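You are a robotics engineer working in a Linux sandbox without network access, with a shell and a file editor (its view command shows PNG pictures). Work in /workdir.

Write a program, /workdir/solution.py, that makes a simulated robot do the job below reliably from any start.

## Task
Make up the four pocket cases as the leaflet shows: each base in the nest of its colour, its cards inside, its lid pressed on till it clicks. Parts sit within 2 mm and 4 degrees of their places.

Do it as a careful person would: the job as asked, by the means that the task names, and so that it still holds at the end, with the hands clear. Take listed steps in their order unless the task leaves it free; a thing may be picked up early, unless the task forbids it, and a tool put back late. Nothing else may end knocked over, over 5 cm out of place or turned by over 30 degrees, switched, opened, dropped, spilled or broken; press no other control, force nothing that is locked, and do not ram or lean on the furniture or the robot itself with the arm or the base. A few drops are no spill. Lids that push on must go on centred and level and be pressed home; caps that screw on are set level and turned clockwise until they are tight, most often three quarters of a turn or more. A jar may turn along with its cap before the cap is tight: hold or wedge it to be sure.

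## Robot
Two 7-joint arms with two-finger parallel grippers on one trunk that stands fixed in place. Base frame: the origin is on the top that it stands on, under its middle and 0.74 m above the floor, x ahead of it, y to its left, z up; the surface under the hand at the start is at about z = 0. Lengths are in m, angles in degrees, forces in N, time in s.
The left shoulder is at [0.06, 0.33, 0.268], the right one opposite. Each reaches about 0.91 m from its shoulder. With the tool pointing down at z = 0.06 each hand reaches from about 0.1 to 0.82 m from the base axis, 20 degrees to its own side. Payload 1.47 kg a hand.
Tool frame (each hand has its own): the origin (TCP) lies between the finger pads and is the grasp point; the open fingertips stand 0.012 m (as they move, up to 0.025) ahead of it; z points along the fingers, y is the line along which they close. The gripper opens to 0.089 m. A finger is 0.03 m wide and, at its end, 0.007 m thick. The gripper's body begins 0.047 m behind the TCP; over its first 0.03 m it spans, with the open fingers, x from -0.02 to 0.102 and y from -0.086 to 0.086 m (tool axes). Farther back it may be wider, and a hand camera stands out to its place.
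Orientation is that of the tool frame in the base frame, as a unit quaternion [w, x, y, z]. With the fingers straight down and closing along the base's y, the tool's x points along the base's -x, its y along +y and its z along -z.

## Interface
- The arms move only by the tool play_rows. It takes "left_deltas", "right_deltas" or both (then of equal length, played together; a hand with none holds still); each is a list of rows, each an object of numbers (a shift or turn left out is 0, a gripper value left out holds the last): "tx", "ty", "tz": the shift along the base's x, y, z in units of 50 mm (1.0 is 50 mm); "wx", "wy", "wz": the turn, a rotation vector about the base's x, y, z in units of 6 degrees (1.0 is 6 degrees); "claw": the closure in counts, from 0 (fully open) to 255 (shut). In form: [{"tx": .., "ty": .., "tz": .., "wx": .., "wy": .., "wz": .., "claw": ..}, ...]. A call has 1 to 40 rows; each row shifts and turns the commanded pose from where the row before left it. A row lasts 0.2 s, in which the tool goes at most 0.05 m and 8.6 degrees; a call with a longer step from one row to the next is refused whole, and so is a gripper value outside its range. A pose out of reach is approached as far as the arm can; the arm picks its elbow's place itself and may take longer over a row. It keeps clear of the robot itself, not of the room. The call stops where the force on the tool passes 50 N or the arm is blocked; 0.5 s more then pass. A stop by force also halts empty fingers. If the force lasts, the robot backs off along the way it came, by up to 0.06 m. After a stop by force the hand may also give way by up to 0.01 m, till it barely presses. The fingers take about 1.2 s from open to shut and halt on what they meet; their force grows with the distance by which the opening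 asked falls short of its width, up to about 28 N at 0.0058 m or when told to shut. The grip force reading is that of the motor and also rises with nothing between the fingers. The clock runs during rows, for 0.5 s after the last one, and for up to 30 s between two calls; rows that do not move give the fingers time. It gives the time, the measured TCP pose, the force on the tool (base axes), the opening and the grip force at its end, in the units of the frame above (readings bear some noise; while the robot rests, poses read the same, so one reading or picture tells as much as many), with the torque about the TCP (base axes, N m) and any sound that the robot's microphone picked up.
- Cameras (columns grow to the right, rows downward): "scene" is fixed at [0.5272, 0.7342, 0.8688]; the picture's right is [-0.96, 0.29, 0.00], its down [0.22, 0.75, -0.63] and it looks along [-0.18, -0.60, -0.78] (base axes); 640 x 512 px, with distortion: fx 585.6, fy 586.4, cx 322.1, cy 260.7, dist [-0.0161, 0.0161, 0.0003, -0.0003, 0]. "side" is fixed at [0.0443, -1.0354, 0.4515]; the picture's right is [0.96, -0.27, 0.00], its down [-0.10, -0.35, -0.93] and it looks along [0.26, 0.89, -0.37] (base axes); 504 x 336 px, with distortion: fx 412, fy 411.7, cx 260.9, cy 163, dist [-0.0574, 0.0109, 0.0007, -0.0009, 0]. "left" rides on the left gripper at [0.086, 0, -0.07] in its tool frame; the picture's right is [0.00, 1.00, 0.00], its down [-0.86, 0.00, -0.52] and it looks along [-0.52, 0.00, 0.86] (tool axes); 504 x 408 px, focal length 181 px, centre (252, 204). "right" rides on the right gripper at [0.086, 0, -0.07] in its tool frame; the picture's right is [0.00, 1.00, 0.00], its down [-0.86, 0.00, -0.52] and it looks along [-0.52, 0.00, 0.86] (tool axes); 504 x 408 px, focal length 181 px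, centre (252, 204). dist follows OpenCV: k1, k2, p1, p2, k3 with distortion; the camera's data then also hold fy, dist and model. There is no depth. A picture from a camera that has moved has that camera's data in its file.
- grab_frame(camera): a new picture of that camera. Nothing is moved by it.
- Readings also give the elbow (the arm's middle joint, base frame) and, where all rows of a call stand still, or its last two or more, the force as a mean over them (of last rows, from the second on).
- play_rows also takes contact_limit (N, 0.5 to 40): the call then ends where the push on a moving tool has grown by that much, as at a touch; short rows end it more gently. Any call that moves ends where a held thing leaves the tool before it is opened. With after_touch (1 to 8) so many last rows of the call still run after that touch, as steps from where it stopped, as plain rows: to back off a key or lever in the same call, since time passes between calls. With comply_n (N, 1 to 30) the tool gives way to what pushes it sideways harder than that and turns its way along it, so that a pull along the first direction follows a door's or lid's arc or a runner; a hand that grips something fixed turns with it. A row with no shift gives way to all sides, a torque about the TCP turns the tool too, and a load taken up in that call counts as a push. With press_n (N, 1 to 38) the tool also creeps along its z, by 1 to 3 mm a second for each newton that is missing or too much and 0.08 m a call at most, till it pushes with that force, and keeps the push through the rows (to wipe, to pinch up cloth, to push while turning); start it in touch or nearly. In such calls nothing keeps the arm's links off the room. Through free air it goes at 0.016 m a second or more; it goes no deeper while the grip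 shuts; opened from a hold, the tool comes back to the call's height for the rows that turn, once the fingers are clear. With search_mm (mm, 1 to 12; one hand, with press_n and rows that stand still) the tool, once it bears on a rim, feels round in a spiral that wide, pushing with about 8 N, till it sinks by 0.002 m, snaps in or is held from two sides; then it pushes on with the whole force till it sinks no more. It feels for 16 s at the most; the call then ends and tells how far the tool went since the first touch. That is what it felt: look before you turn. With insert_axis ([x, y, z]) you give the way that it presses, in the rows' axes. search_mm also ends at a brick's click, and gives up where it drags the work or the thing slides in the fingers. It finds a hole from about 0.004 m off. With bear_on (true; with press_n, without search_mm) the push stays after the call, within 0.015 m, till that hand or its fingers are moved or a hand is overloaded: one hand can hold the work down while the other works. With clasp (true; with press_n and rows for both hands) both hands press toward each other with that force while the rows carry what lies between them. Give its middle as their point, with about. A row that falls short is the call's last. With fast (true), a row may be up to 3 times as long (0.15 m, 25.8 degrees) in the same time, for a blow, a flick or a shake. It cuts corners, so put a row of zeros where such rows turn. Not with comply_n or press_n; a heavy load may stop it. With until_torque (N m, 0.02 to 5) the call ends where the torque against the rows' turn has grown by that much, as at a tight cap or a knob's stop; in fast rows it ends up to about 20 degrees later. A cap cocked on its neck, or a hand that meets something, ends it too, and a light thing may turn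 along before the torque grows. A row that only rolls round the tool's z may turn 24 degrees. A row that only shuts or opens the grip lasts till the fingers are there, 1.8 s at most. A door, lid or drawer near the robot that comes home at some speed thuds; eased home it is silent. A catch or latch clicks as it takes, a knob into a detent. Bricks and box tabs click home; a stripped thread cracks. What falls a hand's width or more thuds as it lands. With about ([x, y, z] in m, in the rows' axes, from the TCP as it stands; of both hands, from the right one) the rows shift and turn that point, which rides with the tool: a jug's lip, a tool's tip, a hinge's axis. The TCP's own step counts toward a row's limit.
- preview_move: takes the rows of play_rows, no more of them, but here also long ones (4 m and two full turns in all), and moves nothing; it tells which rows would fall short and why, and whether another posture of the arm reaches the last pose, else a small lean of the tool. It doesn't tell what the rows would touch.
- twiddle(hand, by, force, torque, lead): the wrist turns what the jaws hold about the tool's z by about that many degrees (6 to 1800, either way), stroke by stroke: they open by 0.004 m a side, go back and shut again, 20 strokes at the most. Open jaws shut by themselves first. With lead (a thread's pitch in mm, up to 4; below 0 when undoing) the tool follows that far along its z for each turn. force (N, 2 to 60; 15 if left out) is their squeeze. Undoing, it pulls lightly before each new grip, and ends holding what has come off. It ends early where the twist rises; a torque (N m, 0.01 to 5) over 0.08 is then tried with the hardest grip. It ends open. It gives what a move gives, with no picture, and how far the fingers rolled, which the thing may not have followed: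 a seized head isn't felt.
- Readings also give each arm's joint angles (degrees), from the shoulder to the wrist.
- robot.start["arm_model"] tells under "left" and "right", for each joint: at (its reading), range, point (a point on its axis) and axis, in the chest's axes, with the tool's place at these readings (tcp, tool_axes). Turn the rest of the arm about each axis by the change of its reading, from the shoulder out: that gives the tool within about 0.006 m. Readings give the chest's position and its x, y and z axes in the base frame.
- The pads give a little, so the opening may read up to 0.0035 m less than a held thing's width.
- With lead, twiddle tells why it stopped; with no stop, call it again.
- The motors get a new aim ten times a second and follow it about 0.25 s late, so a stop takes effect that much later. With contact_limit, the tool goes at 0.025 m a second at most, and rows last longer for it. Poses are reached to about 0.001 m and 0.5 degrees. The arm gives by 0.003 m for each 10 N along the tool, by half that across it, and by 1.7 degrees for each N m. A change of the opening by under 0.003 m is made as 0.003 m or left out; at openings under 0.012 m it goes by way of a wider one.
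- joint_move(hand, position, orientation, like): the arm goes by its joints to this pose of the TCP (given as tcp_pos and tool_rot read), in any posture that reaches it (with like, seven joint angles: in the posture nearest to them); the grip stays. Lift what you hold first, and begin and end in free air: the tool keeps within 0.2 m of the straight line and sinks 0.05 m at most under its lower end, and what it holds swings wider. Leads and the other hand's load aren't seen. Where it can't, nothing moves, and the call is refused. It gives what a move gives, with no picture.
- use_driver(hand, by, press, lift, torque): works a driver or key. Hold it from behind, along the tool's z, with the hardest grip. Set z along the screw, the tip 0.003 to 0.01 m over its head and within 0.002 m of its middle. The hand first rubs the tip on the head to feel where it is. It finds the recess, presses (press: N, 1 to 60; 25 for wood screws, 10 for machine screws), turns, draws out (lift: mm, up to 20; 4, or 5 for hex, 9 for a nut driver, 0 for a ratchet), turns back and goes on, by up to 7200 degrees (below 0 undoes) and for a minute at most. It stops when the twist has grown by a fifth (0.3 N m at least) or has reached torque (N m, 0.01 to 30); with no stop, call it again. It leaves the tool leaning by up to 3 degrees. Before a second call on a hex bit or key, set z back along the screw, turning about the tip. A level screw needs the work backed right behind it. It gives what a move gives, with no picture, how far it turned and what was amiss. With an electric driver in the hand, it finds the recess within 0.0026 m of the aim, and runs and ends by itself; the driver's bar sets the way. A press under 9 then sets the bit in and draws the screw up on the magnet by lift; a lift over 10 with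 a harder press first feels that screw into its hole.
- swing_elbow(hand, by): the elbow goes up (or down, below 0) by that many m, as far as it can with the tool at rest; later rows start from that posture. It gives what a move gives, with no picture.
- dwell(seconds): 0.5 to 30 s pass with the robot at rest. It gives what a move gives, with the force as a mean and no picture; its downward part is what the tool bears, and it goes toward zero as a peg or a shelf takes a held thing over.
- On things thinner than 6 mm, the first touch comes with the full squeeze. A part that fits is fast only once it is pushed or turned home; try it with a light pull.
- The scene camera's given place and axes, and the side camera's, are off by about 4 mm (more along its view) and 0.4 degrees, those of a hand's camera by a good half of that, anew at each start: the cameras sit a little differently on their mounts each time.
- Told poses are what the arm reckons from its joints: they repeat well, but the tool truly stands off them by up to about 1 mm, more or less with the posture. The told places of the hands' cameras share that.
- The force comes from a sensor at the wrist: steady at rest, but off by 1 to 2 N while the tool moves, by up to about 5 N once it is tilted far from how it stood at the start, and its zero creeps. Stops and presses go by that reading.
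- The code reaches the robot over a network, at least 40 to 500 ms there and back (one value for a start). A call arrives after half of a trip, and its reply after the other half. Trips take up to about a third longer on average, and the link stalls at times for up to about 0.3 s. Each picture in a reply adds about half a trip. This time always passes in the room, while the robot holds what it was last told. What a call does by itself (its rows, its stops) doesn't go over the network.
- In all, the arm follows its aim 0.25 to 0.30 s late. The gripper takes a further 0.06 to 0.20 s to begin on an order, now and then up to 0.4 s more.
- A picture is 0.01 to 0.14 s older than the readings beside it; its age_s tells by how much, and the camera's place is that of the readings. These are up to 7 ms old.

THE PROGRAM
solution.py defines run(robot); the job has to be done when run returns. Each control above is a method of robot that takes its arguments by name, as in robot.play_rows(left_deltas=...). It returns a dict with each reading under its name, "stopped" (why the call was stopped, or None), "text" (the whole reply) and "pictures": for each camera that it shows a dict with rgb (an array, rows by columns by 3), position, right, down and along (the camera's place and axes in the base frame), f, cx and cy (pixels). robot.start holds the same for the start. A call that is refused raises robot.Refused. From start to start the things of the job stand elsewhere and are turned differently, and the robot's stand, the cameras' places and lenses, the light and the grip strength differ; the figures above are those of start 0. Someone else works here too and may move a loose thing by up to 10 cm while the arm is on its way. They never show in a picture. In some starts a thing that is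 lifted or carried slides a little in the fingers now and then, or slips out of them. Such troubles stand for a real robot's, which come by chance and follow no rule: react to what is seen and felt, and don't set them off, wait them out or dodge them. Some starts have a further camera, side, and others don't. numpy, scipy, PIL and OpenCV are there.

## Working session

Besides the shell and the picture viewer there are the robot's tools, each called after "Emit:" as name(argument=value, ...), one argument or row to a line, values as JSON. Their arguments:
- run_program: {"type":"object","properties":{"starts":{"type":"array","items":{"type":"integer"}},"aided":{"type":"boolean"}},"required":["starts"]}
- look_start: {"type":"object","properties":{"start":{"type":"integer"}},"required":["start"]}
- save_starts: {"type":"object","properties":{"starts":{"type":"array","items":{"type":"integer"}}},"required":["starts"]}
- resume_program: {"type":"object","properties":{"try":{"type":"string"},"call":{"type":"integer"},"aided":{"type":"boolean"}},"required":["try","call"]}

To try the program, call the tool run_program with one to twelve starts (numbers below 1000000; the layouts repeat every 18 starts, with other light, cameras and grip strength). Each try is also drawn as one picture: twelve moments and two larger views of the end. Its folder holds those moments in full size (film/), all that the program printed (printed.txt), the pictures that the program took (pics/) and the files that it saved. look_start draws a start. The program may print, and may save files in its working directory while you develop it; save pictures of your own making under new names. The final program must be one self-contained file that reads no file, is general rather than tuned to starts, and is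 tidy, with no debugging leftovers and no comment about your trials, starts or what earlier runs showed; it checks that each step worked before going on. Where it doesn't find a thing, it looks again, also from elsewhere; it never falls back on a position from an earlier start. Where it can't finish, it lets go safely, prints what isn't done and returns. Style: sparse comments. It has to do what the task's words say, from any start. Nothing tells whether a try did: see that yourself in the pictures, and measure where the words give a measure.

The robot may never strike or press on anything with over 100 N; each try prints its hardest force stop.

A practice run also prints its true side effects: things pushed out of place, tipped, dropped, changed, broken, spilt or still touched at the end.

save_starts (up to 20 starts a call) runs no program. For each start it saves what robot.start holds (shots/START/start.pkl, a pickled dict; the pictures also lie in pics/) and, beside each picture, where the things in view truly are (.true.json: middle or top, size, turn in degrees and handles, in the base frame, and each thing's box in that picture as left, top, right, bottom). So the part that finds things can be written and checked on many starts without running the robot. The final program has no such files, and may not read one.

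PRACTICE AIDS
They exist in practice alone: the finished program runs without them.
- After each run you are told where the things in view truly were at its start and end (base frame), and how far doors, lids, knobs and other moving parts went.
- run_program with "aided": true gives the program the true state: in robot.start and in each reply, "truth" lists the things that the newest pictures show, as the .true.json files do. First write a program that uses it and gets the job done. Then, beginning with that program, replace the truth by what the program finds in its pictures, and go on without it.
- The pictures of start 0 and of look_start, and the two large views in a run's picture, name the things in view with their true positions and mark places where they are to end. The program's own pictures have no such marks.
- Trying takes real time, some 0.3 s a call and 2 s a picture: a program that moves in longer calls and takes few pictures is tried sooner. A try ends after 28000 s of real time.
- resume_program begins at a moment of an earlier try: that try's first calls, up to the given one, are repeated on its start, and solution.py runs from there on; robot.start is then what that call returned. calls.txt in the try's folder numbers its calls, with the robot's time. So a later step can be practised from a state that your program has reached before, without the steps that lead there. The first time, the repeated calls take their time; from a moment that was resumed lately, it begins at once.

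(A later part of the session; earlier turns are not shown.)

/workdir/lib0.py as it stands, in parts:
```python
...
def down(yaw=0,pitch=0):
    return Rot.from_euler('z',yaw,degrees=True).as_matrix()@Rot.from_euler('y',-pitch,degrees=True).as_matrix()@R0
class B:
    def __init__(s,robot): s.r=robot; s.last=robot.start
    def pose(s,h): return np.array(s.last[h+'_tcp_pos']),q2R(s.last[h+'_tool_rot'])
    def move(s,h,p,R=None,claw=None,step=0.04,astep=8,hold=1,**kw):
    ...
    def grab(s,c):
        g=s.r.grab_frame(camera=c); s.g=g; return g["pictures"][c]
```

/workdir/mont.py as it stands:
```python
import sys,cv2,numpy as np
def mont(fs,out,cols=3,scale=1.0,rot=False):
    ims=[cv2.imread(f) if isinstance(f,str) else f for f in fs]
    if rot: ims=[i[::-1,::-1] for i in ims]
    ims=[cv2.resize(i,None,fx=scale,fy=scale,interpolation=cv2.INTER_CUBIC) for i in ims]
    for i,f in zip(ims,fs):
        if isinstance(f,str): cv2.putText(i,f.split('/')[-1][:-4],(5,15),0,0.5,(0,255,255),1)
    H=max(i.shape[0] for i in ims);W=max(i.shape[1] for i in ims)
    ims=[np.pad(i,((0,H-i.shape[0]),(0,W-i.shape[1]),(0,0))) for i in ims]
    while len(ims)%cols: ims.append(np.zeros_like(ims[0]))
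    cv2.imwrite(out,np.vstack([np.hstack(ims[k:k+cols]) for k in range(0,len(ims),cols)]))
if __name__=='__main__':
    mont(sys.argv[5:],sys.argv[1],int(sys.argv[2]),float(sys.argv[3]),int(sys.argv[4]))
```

View /workdir/a.png

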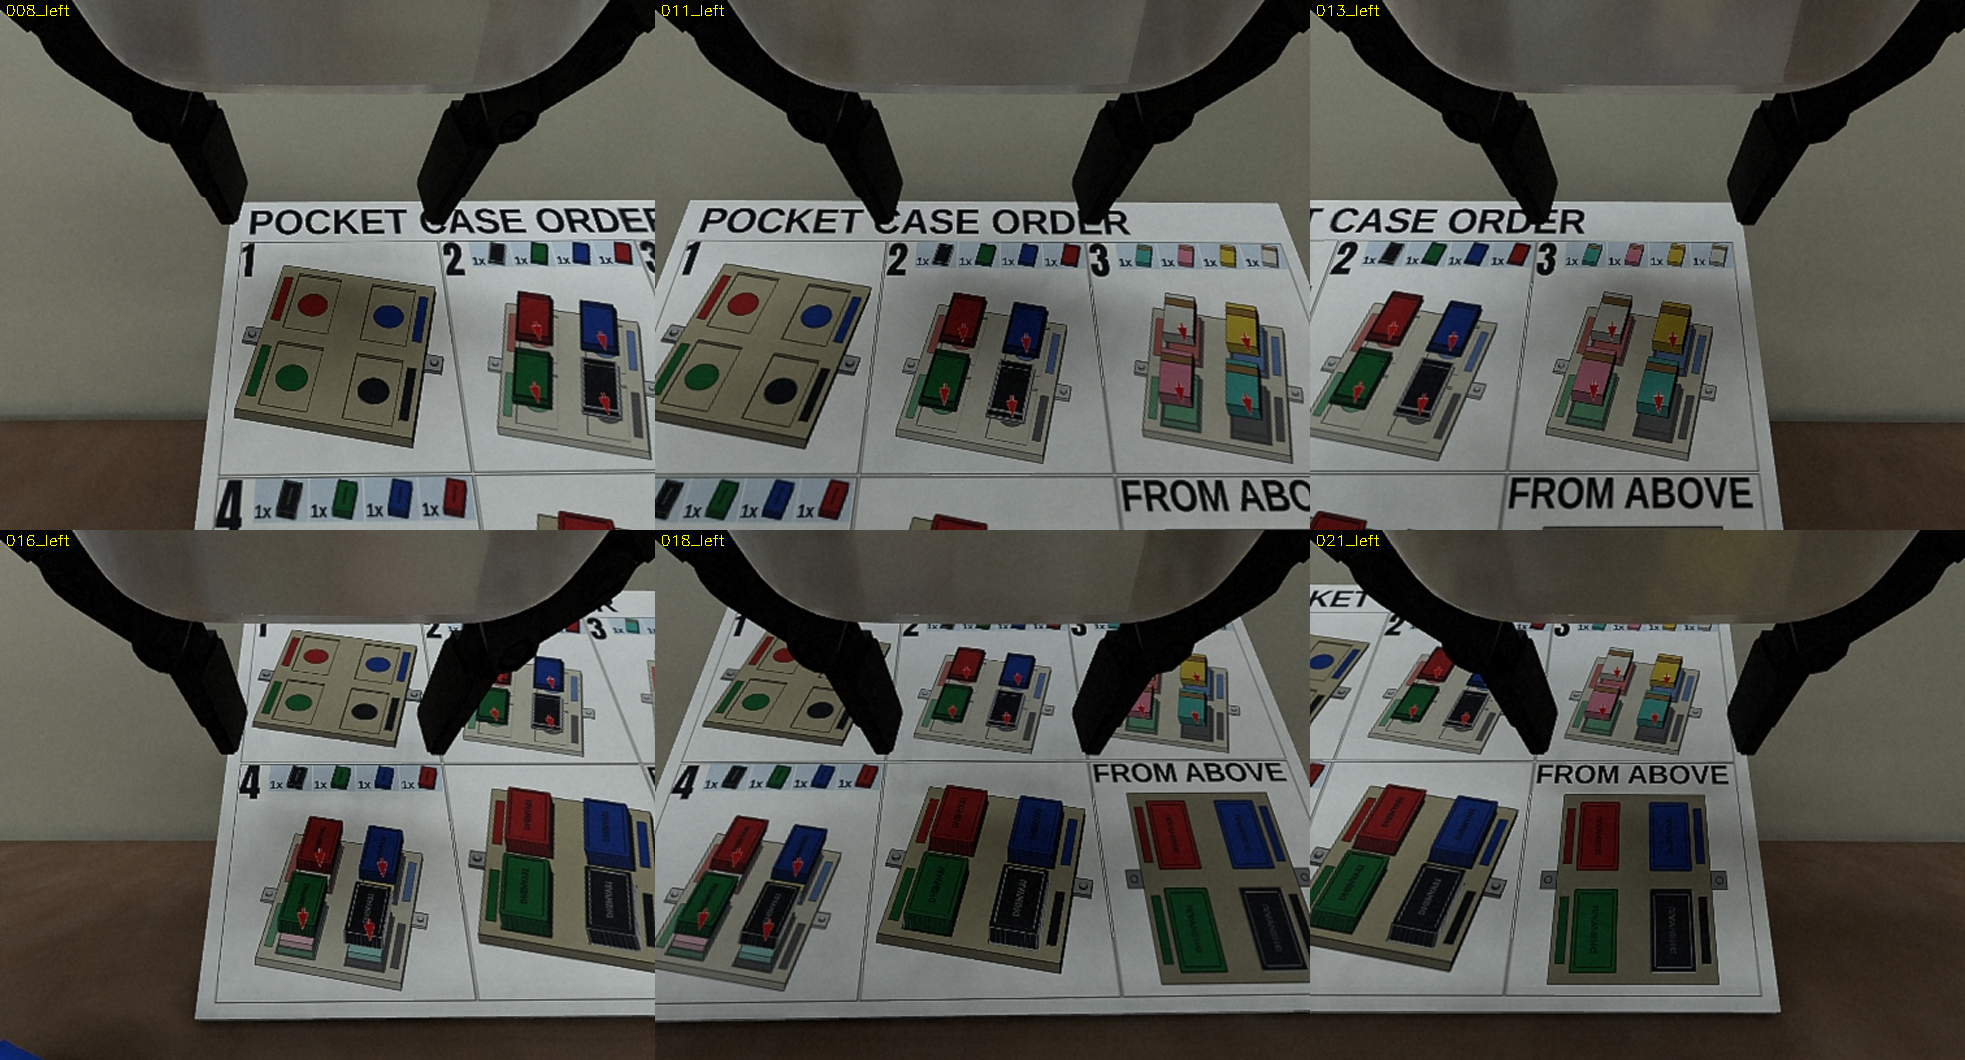

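View /workdir/b.png

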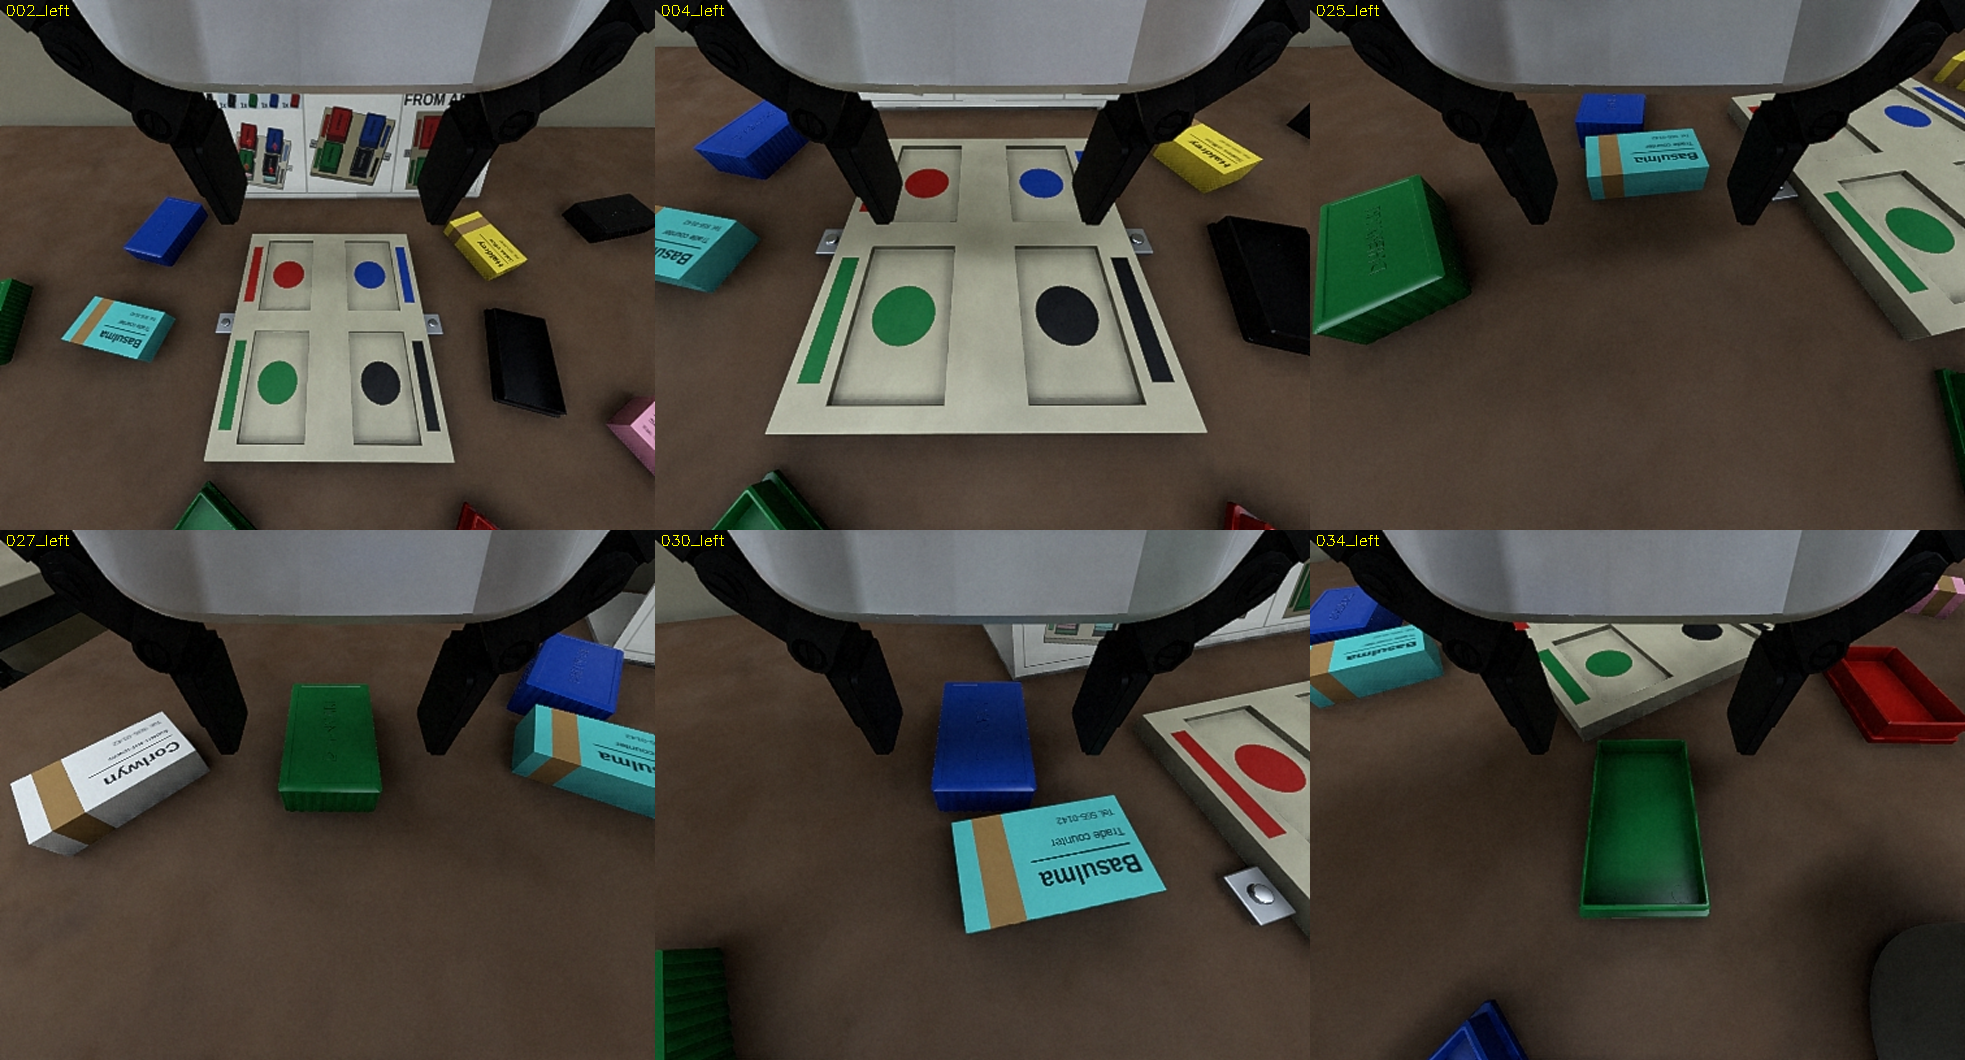

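```bash
cd /workdir; cat > util.py <<'EOF'
import json,cv2,numpy as np,pickle,glob
from scipy.spatial.transform import Rotation as Rot
def loadpic(f):
    f=f.replace('.png','')
    d=json.load(open(f+'.json')); d['rgb']=cv2.imread(f+'.png')[:,:,::-1].copy()
    for k in ('position','right','down','along'): d[k]=np.array(d[k])
    return d
def start(s): return pickle.load(open(f'/workdir/shots/{s}/start.pkl','rb'))
def truth(s):
    th={}
    for f in glob.glob(f'/workdir/shots/{s}/pics/*.true.json'):
        for t in json.load(open(f))['things']: th[t['name']]=t
    return th
def q2R(q): return Rot.from_quat([q[1],q[2],q[3],q[0]]).as_matrix()
EOF
python3 - <<'EOF'
from util import *
import mont
ims=[]
for s in range(18):
    d=start(s)
    for h in ('left','right'):
        p=d['pictures'][h]; R=q2R(d[h+'_tool_rot']); t=np.array(d[h+'_tcp_pos'])
        if h=='left':print(s,h,np.round(R.T@(p['position']-t),4),np.round(R.T@p['along'],3),np.round(R.T@p['right'],3),p['f'],p['cx'],p['cy'],p.get('dist'),p['rgb'].shape,d['pictures']['right']['f'])
    L=truth(s)['leaflet']; c=np.array(L['centre']); a=np.radians(L['yaw']+90)
    Rz=Rot.from_euler('z',a).as_matrix()
    best=None
    row=[]
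    for cam in ('scene','side'):
        p=d['pictures'][cam]
        u,v=np.meshgrid(np.linspace(-0.06,-0.21,150),np.linspace(0.98,0.42,150))
        P=np.stack([-0.0965+0.145*v,u,v*0.265-0.133],-1)@Rz.T+c
        Q=(P-p['position'])@np.array([p['right'],p['down'],p['along']]).T
        x=Q[...,0]/Q[...,2]; y=Q[...,1]/Q[...,2]; k=1+p['dist'][0]*(x*x+y*y)
        row.append(cv2.remap(p['rgb'][:,:,::-1].copy(),(x*k*p['f']+p['cx']).astype('f4'),(y*k*p['f']+p['cy']).astype('f4'),cv2.INTER_CUBIC))
    ims.append(np.hstack(row))
mont.mont(ims,'a.png',5,1.2)
# triangulate jig corners
A=loadpic('runs/003_start0/pics/002_left');B=loadpic('runs/003_start0/pics/004_left')
def ray(p,u,v):
    u=504-u/1.3; v=408-v/1.3
    r=p['along']+p['right']*(u-p['cx'])/p['f']+p['down']*(v-p['cy'])/p['f']; return r/np.linalg.norm(r)
for n,a,b in [('NL',(204,461),(111,433)),('NR',(455,462),(552,432)),('gdot',(278,382),(249,315)),('kdot',(380,382),(412,315)),('rdot',(288,274),(272,183)),('bdot',(369,274),(386,183)),('nestNL',(237,444),(171,406)),('nestNR',(422,444),(491,406)),('gnestFR',(309,331),(296,246)),('gstripe',(218,429),(143,383)),('gstripe2',(247,341),(203,257))]:
    M=0;v=0
    for p,q in((A,a),(B,b)):
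        r=ray(p,*q); N=np.eye(3)-np.outer(r,r); M=M+N; v=v+N@p['position']
    print(n,np.round(np.linalg.solve(M,v),4))
EOF
```

```text
0 left [ 0.0855  0.0005 -0.07  ] [-0.518  0.001  0.855] [-0.001  1.    -0.002] 180.9 252.0 204.0 None (408, 504, 3) 180.9
1 left [ 0.0852  0.0007 -0.0699] [-0.518  0.001  0.856] [ 0.001  1.    -0.   ] 180.9 252.0 204.0 None (408, 504, 3) 180.9
2 left [ 0.0858  0.0011 -0.0699] [-0.517  0.     0.856] [ 0.     1.    -0.001] 180.9 252.0 204.0 None (408, 504, 3) 180.9
3 left [ 0.0851  0.0006 -0.0702] [-0.519  0.     0.855] [0.001 1.    0.   ] 180.9 252.0 204.0 None (408, 504, 3) 180.9
4 left [ 0.0844 -0.0001 -0.07  ] [-0.518 -0.003  0.856] [-0.001  1.     0.003] 180.9 252.0 204.0 None (408, 504, 3) 180.9
5 left [ 0.0868 -0.0009 -0.0699] [-0.517 -0.     0.856] [0. 1. 0.] 180.9 252.0 204.0 None (408, 504, 3) 180.9
6 left [ 0.0848  0.     -0.07  ] [-0.517  0.002  0.856] [ 0.001  1.    -0.001] 180.9 252.0 204.0 None (408, 504, 3) 180.9
7 left [ 0.0869 -0.0002 -0.0701] [-0.517  0.001  0.856] [ 0.001  1.    -0.001] 180.9 252.0 204.0 None (408, 504, 3) 180.9
8 left [ 0.0855  0.0012 -0.0701] [-0.518 -0.001  0.855] [-0.001  1.     0.001] 180.9 252.0 204.0 None (408, 504, 3) 180.9
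9 left [ 0.0866  0.0003 -0.07  ] [-0.518  0.     0.855] [-0.  1. -0.] 180.9 252.0 204.0 None (408, 504, 3) 180.9
10 left [ 0.0855 -0.0012 -0.0701] [-0.516  0.001  0.856] [ 0.     1.    -0.001] 180.9 252.0 204.0 None (408, 504, 3) 180.9
11 left [ 0.0869  0.0001 -0.0699] [-0.516 -0.001  0.856] [0.    1.    0.001] 180.9 252.0 204.0 None (408, 504, 3) 180.9
12 left [ 0.0851 -0.0004 -0.0701] [-0.516  0.     0.856] [-0.001  1.    -0.001] 180.9 252.0 204.0 None (408, 504, 3) 180.9
13 left [ 0.0857 -0.0007 -0.0701] [-0.517 -0.001  0.856] [0.    1.    0.001] 180.9 252.0 204.0 None (408, 504, 3) 180.9
14 left [ 0.0844  0.0001 -0.0694] [-0.517  0.     0.856] [-0.     1.    -0.001] 180.9 252.0 204.0 None (408, 504, 3) 180.9
15 left [ 0.0864 -0.0006 -0.0701] [-0.518  0.     0.856] [-0.  1. -0.] 180.9 252.0 204.0 None (408, 504, 3) 180.9
16 left [ 0.0853 -0.0011 -0.07  ] [-0.517 -0.002  0.856] [-0.002  1.     0.001] 180.9 252.0 204.0 None (408, 504, 3) 180.9
17 left [ 0.085   0.0007 -0.0701] [-0.516  0.     0.857] [ 0.  1. -0.] 180.9 252.0 204.0 None (408, 504, 3) 180.9
NL [0.235  0.0572 0.0096]
NR [ 0.2345 -0.1593  0.0087]
gdot [0.2969 0.0018 0.003 ]
kdot [ 0.2969 -0.1036  0.0021]
rdot [0.4224 0.0019 0.0046]
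bdot [ 0.4226 -0.1031  0.0041]
nestNL [0.2465 0.0311 0.0102]
nestNR [ 0.2461 -0.1346  0.0059]
gnestFR [ 0.3471 -0.0273  0.0099]
gstripe [0.2573 0.0516 0.0076]
gstripe2 [0.3352 0.0372 0.0136]
```

View /workdir/a.png

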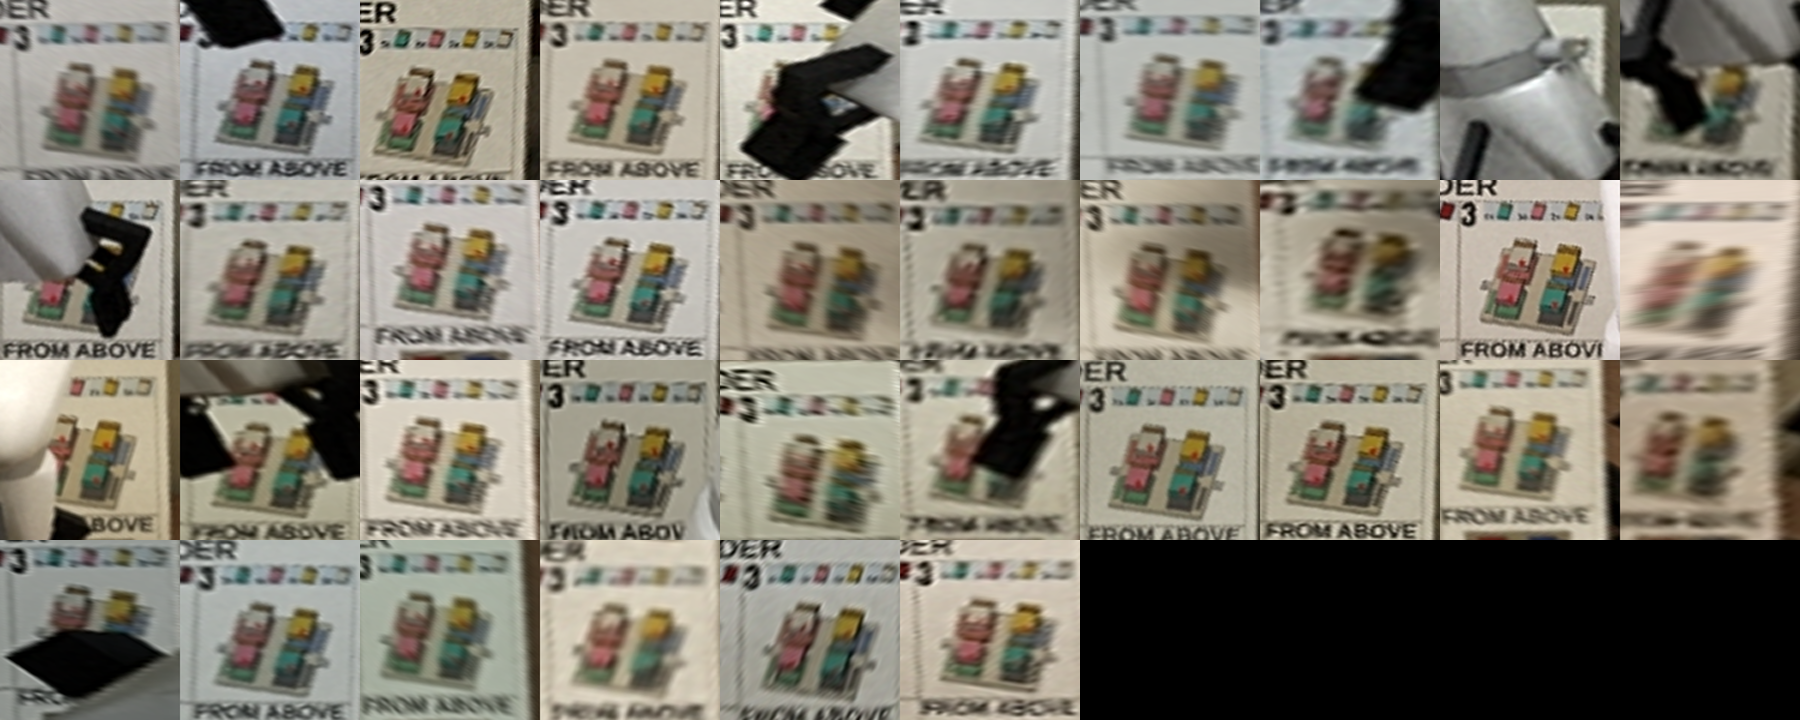

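```bash
cd /workdir; cat runs/003_start0/pics/002_left.json; echo; cat runs/003_start0/pics/004_left.json; echo; grep move runs/003_start0/printed.txt | head -2
python3 - <<'EOF'
s=open('/workdir/lib0.py').read()
s=s.replace("s.g=g; return","s.g=g; s.log.append(({k:v for k,v in s.last.items() if k!='pictures'},c,g['pictures'][c])); pickle.dump(s.log,open('log.pkl','wb')); return").replace("s.last=robot.start","s.last=robot.start; s.log=[]")
open('/workdir/lib0.py','w').write(s)
EOF
cat lib0.py > solution.py; cat >> solution.py <<'EOF'
def run(robot):
    b=B(robot)
    h='left'
    J=np.array([0.36,-0.051,0])
    def at(cam,yaw,pitch):
        R=down(yaw,pitch); b.move(h,np.array(cam)-R@np.array([0.086,0,-0.07]),R,hold=2); b.grab(h)
    b.move(h,[0.36,0.0,0.22],down(0,0))
    at([0.30,-0.05,0.25],0,0)
    at([0.30,-0.05,0.15],0,0)
    at([0.40,-0.05,0.15],0,0)
    at([0.36,-0.05,0.22],0,-25)
    at([0.36,-0.05,0.15],45,0)
    at([0.36,-0.05,0.15],90,0)
    at([0.36,-0.11,0.20],90,0)
    at([0.36,-0.05,0.20],135,0)
    at([0.38,-0.05,0.20],180,0)
    at([0.38,-0.05,0.15],180,0)
    at([0.36,-0.05,0.20],90,0)
    at([0.33,-0.05,0.25],0,0)
    # same pose again, without a move
    for k in range(3):
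        b.last=robot.play_rows(left_deltas=[{}]*2); print(b.last['left_tcp_pos'],b.last['left_tool_rot'])
    for k in range(4):
        b.last=robot.play_rows(left_deltas=[{'tx':0.006},{}]); print('x+.3',b.last['left_tcp_pos'],b.last['left_tool_rot'],b.last['left_joint angles']); print(b.grab(h)['position'])
    for c in (40,80,100,120,160,255,0):
        b.last=robot.play_rows(left_deltas=[{'claw':c}]); print('claw',c,b.last['left_opening'],b.last['left_grasp_force'],b.last['left_tcp_pos'],b.last['time_s']); b.grab(h)
    p=robot.preview_move(left_deltas=[{'tx':-0.3/0.05,'ty':0.5/0.05,'tz':-0.15/0.05}]); print(p)
    p=robot.preview_move(left_deltas=[{'ty':0.5/0.05},{'tx':-0.3/0.05,'tz':-0.15/0.05}]); print(p)
    p=robot.preview_move(left_deltas=[{'ty':0.1/0.05}]); print(p)
EOF
```

```text
{"position": [0.2746, -0.0497, 0.2701], "right": [-0.0028, 1.0, 0.0017], "down": [0.855, 0.0014, 0.5187], "along": [0.5187, 0.0029, -0.855], "f": 180.9, "cx": 252.0, "cy": 204.0, "age_s": 0.048}
{"position": [0.2447, -0.0488, 0.1506], "right": [0.0053, 1.0, 0.0], "down": [0.8546, -0.0044, 0.5193], "along": [0.5192, -0.0027, -0.8546], "f": 180.9, "cx": 252.0, "cy": 204.0, "age_s": 0.051}
move left [ 0.36 -0.05  0.2 ] err mm [-0.5  0.  -0.4] ang [ 0.11 -0.11  0.23] None [] t 1.7 F [-0.1, -0.1, 0.1] op 0.0888 0.0 J [31.5, 4.6, 20.8, 116.6, -2.0, 59.1, -126.6] rt 1.4
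move left [ 0.33 -0.05  0.08] err mm [0.1 0.  0.1] ang [-0.11 -0.11 -0.34] None [] t 4.2 F [-0.2, -0.1, 0.1] op 0.0888 0.1 J [33.5, 13.1, 21.2, 128.5, -7.5, 39.4, -120.2] rt 1.7
```

Emit:
run_program(
  starts=[0],
)

```text
start 0: the program ran to its end; ended at 68 s after 53 calls; force stops 0; side effects: none; picture: runs/004_start0/film.png
truly, at the start (base frame, m): red pocket case base middle [0.146, -0.161, 0.009], turned -124.0 degrees; white card pack middle [0.271, 0.457, 0.011], turned 65.0 degrees; blue pocket case base middle [0.086, 0.192, 0.009], turned 13.0 degrees; yellow card pack middle [0.464, -0.26, 0.011], turned -66.0 degrees; green pocket case base middle [0.159, 0.057, 0.009], turned 57.0 degrees; pink card pack middle [0.231, -0.361, 0.011], turned 118.0 degrees; black pocket case base middle [0.318, -0.255, 0.009], turned -104.0 degrees; teal card pack middle [0.346, 0.183, 0.011], turned -12.0 degrees; red pocket case lid middle [0.282, -0.489, 0.013], turned -172.0 degrees; blue pocket case lid middle [0.487, 0.178, 0.013], turned -105.0 degrees; green pocket case lid middle [0.347, 0.341, 0.013], turned -69.0 degrees; black pocket case lid middle [0.513, -0.466, 0.013], turned 13.0 degrees; leaflet middle [0.658, -0.081, 0.133], turned -90.0 degrees
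truly, at the end (base frame, m): red pocket case base middle [0.146, -0.161, 0.009], turned -124.0 degrees; white card pack middle [0.271, 0.457, 0.011], turned 65.0 degrees; blue pocket case base middle [0.086, 0.192, 0.009], turned 13.0 degrees; yellow card pack middle [0.464, -0.26, 0.011], turned -66.0 degrees; green pocket case base middle [0.159, 0.057, 0.009], turned 57.0 degrees; pink card pack middle [0.231, -0.361, 0.011], turned 118.0 degrees; black pocket case base middle [0.318, -0.255, 0.009], turned -104.0 degrees; teal card pack middle [0.346, 0.183, 0.011], turned -12.0 degrees; red pocket case lid middle [0.282, -0.489, 0.013], turned -172.0 degrees; blue pocket case lid middle [0.487, 0.178, 0.013], turned -105.0 degrees; green pocket case lid middle [0.347, 0.341, 0.013], turned -69.0 degrees; black pocket case lid middle [0.513, -0.466, 0.013], turned 13.0 degrees; leaflet middle [0.658, -0.081, 0.133], turned -90.0 degrees
  0.32  0.16] None [] t 33.2 F [-0.1, -0.1, -0.1] op 0.0888 0.1 J [28.9, -1.2, 15.4, 135.6, 0.9, 45.6, -46.1] rt 2.9
move left [ 0.416 -0.05   0.18 ] err mm [-0.7 -0.1 -0.4] ang [-0.34  0.   -0.23] None [] t 37.6 F [-0.1, -0.1, -0.1] op 0.0888 0.1 J [31.2, 12.5, 16.8, 110.3, -4.0, 57.6, -130.4] rt 2.9
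[0.4152, -0.05, 0.1796] [0.0, 0.002, 1.0, -0.003]
[0.4152, -0.05, 0.1796] [0.0, 0.002, 1.0, -0.003]
[0.4152, -0.05, 0.1796] [0.0, 0.002, 1.0, -0.003]
x+.3 [0.4152, -0.05, 0.1796] [0.0, 0.002, 1.0, -0.003] [31.2, 12.5, 16.8, 110.3, -4.0, 57.6, -130.4]
[ 0.3301 -0.0485  0.2496]
x+.3 [0.4162, -0.05, 0.1795] [0.0, 0.002, 1.0, -0.003] [31.2, 12.6, 16.8, 110.1, -4.1, 57.6, -130.4]
[ 0.331  -0.0492  0.2497]
x+.3 [0.4162, -0.05, 0.1795] [0.0, 0.002, 1.0, -0.003] [31.2, 12.6, 16.8, 110.1, -4.1, 57.6, -130.4]
[ 0.331  -0.0492  0.2497]
x+.3 [0.4164, -0.0492, 0.1796] [0.0, 0.002, 1.0, -0.003] [31.1, 12.5, 16.8, 110.2, -4.0, 57.6, -130.5]
[ 0.3312 -0.048   0.2497]
claw 40 0.0747 0.1 [0.4164, -0.0492, 0.1795] 51.8
claw 80 0.0607 0.1 [0.4164, -0.0492, 0.1795] 53.8
claw 100 0.0541 0.0 [0.4164, -0.0492, 0.1795] 55.8
claw 120 0.0467 0.1 [0.4164, -0.0492, 0.1794] 57.7
claw 160 0.0329 0.0 [0.4164, -0.0492, 0.1794] 60.0
claw 255 0.0 22.8 [0.4164, -0.0492, 0.1794] 62.4
claw 0 0.0888 0.1 [0.4164, -0.0493, 0.1793] 65.3
{'stopped': None, 'text': "left hand would fall short: row 1 (row 1: the arm would meet the robot's body; short by 0.21 m and 0.0 degrees; no clear posture reaches the last pose from here; it does with the tool turned by [-15.0, 0.0, 0.0] degrees about the base axes)", 'left hand would fall short': "row 1 (row 1: the arm would meet the robot's body; short by 0.21 m and 0.0 degrees; no clear posture reaches the last pose from here; it does with the tool turned by [-15.0, 0.0, 0.0] degrees about the base axes)", 'pictures': {}}
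{'stopped': None, 'text': 'left hand would fall short: row 2 (row 2: joint 2, 4, 7 at its end (1 is at the shoulder); short by 0.073 m and 0.0 degrees; no clear posture reaches the last pose from here; it does with the tool turned by [-15.0, 0.0, 0.0] degrees about the base axes)', 'left hand would fall short': 'row 2 (row 2: joint 2, 4, 7 at its end (1 is at the shoulder); short by 0.073 m and 0.0 degrees; no clear posture reaches the last pose from here; it does with the tool turned by [-15.0, 0.0, 0.0] degrees about the base axes)', 'pictures': {}}
{'stopped': None, 'text': 'every row is in reach', 'every row is in reach': '', 'pictures': {}}
```

```bash
cd /workdir; ls runs/004_start0; head -12 runs/004_start0/printed.txt; python3 - <<'EOF'
from util import *
import mont
L=pickle.load(open('runs/004_start0/log.pkl','rb'))
for d,h,p in L:
    R=q2R(d[h+'_tool_rot']); t=np.array(d[h+'_tcp_pos'])
    Rc=np.array([p['right'],p['down'],p['along']]).T
    print(np.round(R.T@(p['position']-t),4),np.round(R.T@p['along'],3),np.round(R.T@p['right'],3), d['left_joint angles'],d['left_opening'])
mont.mont([p['rgb'][:,:,::-1].copy() for d,h,p in L[:12]],'a.png',4,0.9,1)
print(L[0][0].keys())
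EOF
```

```text
calls.txt
film
film.png
log.pkl
pics
printed.txt
solution.py
move left [0.36 0.   0.22] err mm [-0.8 -0.2 -0.7] ang [ 0.   -0.11  0.11] None [] t 1.5 F [-0.1, -0.2, 0.0] op 0.0888 0.0 J [28.6, -4.2, 18.9, 122.9, 1.5, 61.0, -133.2] rt 1.3
move left [ 0.386 -0.05   0.18 ] err mm [0.5 0.2 0.1] ang [ 0.    0.   -0.34] None [] t 3.3 F [0.0, 0.0, 0.0] op 0.0888 0.0 J [30.1, 9.1, 20.2, 114.6, -3.8, 56.9, -128.2] rt 1.4
move left [ 0.386 -0.05   0.08 ] err mm [ 0.3 -0.6  0. ] ang [0.23 0.23 0.23] None [] t 5.9 F [-0.1, -0.1, 0.2] op 0.0888 0.0 J [31.0, 18.9, 19.0, 120.1, -9.0, 42.5, -124.0] rt 2.0
move left [ 0.486 -0.05   0.08 ] err mm [-0.6  0.5  0.1] ang [-0.34 -0.23 -0.23] None [] t 8.4 F [-0.2, 0.0, -0.1] op 0.0888 0.0 J [27.0, 29.8, 16.7, 103.5, -10.9, 47.9, -131.3] rt 1.9
move left [ 0.4084 -0.05    0.1202] err mm [-0.1  0.   0.4] ang [ 0.11  0.18 -0.02] None [] t 11.2 F [0.1, 0.1, -0.1] op 0.0888 0.2 J [22.6, 31.9, 22.1, 93.8, 5.7, 75.1, -138.7] rt 2.2
move left [0.4208 0.0108 0.08  ] err mm [-0.2 -0.3 -0.3] ang [ 0.04 -0.11  0.18] None [] t 14.5 F [-0.1, -0.1, 0.0] op 0.0888 0.1 J [30.1, 15.0, 11.6, 125.1, -4.9, 40.2, -89.7] rt 2.4
move left [0.36  0.036 0.08 ] err mm [ 0.2  0.4 -0.5] ang [ 0.08  0.08 -0.16] None [] t 17.7 F [-0.2, -0.2, 0.0] op 0.0888 0.1 J [34.9, 5.1, 9.5, 138.4, -1.4, 36.7, -44.8] rt 2.1
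move left [ 0.36  -0.024  0.13 ] err mm [-0.3 -0.2  0.2] ang [ 0.    0.   -0.08] None [] t 20.1 F [-0.2, -0.1, -0.1] op 0.0888 0.0 J [37.8, 6.5, 12.2, 126.6, -1.9, 47.1, -38.9] rt 1.6
move left [0.2992 0.0108 0.13  ] err mm [ 0.2 -0.3  0. ] ang [-0.11  0.04  0.33] None [] t 23.2 F [-0.2, -0.2, -0.1] op 0.0888 0.1 J [39.3, -5.3, 13.8, 140.2, 1.8, 44.8, 7.0] rt 2.2
move left [ 0.294 -0.05   0.13 ] err mm [-0.  -0.6  0. ] ang [ 0.11  0.11 -0.34] None [] t 26.4 F [-0.2, -0.1, -0.1] op 0.0888 0.1 J [40.9, 3.6, 17.6, 130.3, -1.5, 46.4, 59.1] rt 2.1
move left [ 0.294 -0.05   0.08 ] err mm [-0.   0.5  0.2] ang [0.   0.   0.11] None [] t 28.8 F [-0.2, -0.2, -0.2] op 0.0888 0.0 J [41.2, 9.5, 17.1, 132.9, -4.5, 38.1, 61.8] rt 1.5
move left [0.36  0.036 0.13 ] err mm [ 0.5 -0.8  0.7] ang [-0.16  0.32  0.16] None [] t 33.2 F [-0.1, -0.1, -0.1] op 0.0888 0.1 J [28.9, -1.2, 15.4, 135.6, 0.9, 45.6, -46.1] rt 2.9
[ 0.0854  0.0005 -0.0703] [-0.519  0.001  0.855] [ 0.001  1.    -0.001] [30.1, 9.1, 20.2, 114.6, -3.8, 56.9, -128.2] 0.0888
[ 0.0853  0.0008 -0.0704] [-0.519  0.     0.855] [-0.001  1.    -0.001] [31.0, 18.9, 19.0, 120.1, -9.0, 42.5, -124.0] 0.0888
[ 0.0848  0.0006 -0.0701] [-0.518  0.001  0.856] [ 0.001  1.    -0.001] [27.0, 29.8, 16.7, 103.5, -10.9, 47.9, -131.3] 0.0888
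[ 0.0849  0.0004 -0.0701] [-0.518  0.002  0.855] [ 0.002  1.    -0.002] [22.6, 31.9, 22.1, 93.8, 5.7, 75.1, -138.7] 0.0888
[ 0.085  -0.0001 -0.0703] [-0.519 -0.001  0.855] [-0.002  1.     0.   ] [30.1, 15.0, 11.6, 125.1, -4.9, 40.2, -89.7] 0.0888
[ 0.0851 -0.0004 -0.0705] [-0.518 -0.001  0.855] [-0.001  1.     0.001] [34.9, 5.1, 9.5, 138.4, -1.4, 36.7, -44.8] 0.0888
[ 0.0851 -0.0004 -0.0699] [-0.519 -0.001  0.855] [-0.     1.     0.001] [37.8, 6.5, 12.2, 126.6, -1.9, 47.1, -38.9] 0.0888
[ 0.0859 -0.0006 -0.0703] [-0.517 -0.003  0.856] [-0.002  1.     0.002] [39.3, -5.3, 13.8, 140.2, 1.8, 44.8, 7.0] 0.0888
[ 0.0864 -0.0009 -0.07  ] [-0.516 -0.001  0.857] [-0.001  1.     0.001] [40.9, 3.6, 17.6, 130.3, -1.5, 46.4, 59.1] 0.0888
[ 0.0864 -0.0004 -0.0702] [-0.516 -0.002  0.856] [-0.     1.     0.002] [41.2, 9.5, 17.1, 132.9, -4.5, 38.1, 61.8] 0.0888
[ 0.085  -0.0007 -0.07  ] [-0.519 -0.002  0.855] [-0.     1.     0.002] [28.9, -1.2, 15.4, 135.6, 0.9, 45.6, -46.1] 0.0888
[ 0.0852  0.0008 -0.07  ] [-0.518  0.003  0.855] [ 0.001  1.    -0.003] [31.2, 12.5, 16.8, 110.3, -4.0, 57.6, -130.4] 0.0888
[ 0.0851  0.0007 -0.07  ] [-0.518  0.003  0.855] [ 0.001  1.    -0.003] [31.2, 12.5, 16.8, 110.3, -4.0, 57.6, -130.4] 0.0888
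[ 0.0852  0.     -0.0702] [-0.519  0.003  0.855] [ 0.001  1.    -0.003] [31.2, 12.6, 16.8, 110.1, -4.1, 57.6, -130.4] 0.0888
[ 0.0852  0.     -0.0702] [-0.518  0.003  0.855] [ 0.001  1.    -0.003] [31.2, 12.6, 16.8, 110.1, -4.1, 57.6, -130.4] 0.0888
[ 0.0852  0.0004 -0.0701] [-0.518  0.003  0.855] [ 0.001  1.    -0.003] [31.1, 12.5, 16.8, 110.2, -4.0, 57.6, -130.5] 0.0888
[ 0.0851  0.0004 -0.0701] [-0.518  0.003  0.855] [ 0.001  1.    -0.003] [31.1, 12.5, 16.8, 110.2, -4.1, 57.6, -130.5] 0.0747
[ 0.0851  0.0004 -0.0701] [-0.518  0.003  0.855] [ 0.001  1.    -0.003] [31.1, 12.6, 16.8, 110.2, -4.1, 57.6, -130.5] 0.0607
[ 0.0851  0.0004 -0.07  ] [-0.518  0.003  0.855] [ 0.001  1.    -0.003] [31.1, 12.6, 16.8, 110.2, -4.1, 57.6, -130.5] 0.0541
[ 0.0851  0.0004 -0.0701] [-0.518  0.003  0.855] [ 0.001  1.    -0.003] [31.1, 12.6, 16.8, 110.2, -4.1, 57.6, -130.5] 0.0467
[ 0.0851  0.0003 -0.0701] [-0.518  0.003  0.855] [ 0.001  1.    -0.003] [31.1, 12.6, 16.8, 110.2, -4.1, 57.5, -130.5] 0.0329
[ 0.0851  0.0003 -0.0701] [-0.518  0.003  0.855] [ 0.001  1.    -0.003] [31.1, 12.6, 16.8, 110.2, -4.1, 57.5, -130.5] 0.0
[ 0.0851  0.0006 -0.07  ] [-0.518  0.002  0.855] [-0.001  1.    -0.003] [31.1, 12.6, 16.8, 110.2, -4.1, 57.5, -130.5] 0.0888
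dict_keys(['stopped', 'text', 'time_s', 'left_tcp_pos', 'left_tool_rot', 'left_ft_force', 'left_mean force', 'left_moment', 'left_opening', 'left_grasp_force', 'left_joint angles', 'left_elbow', 'right_tcp_pos', 'right_tool_rot', 'right_ft_force', 'right_mean force', 'right_moment', 'right_opening', 'right_grasp_force', 'right_joint angles', 'right_elbow', "left joints allow a turn about the tool's z of", 'chest position', 'chest axes'])
```

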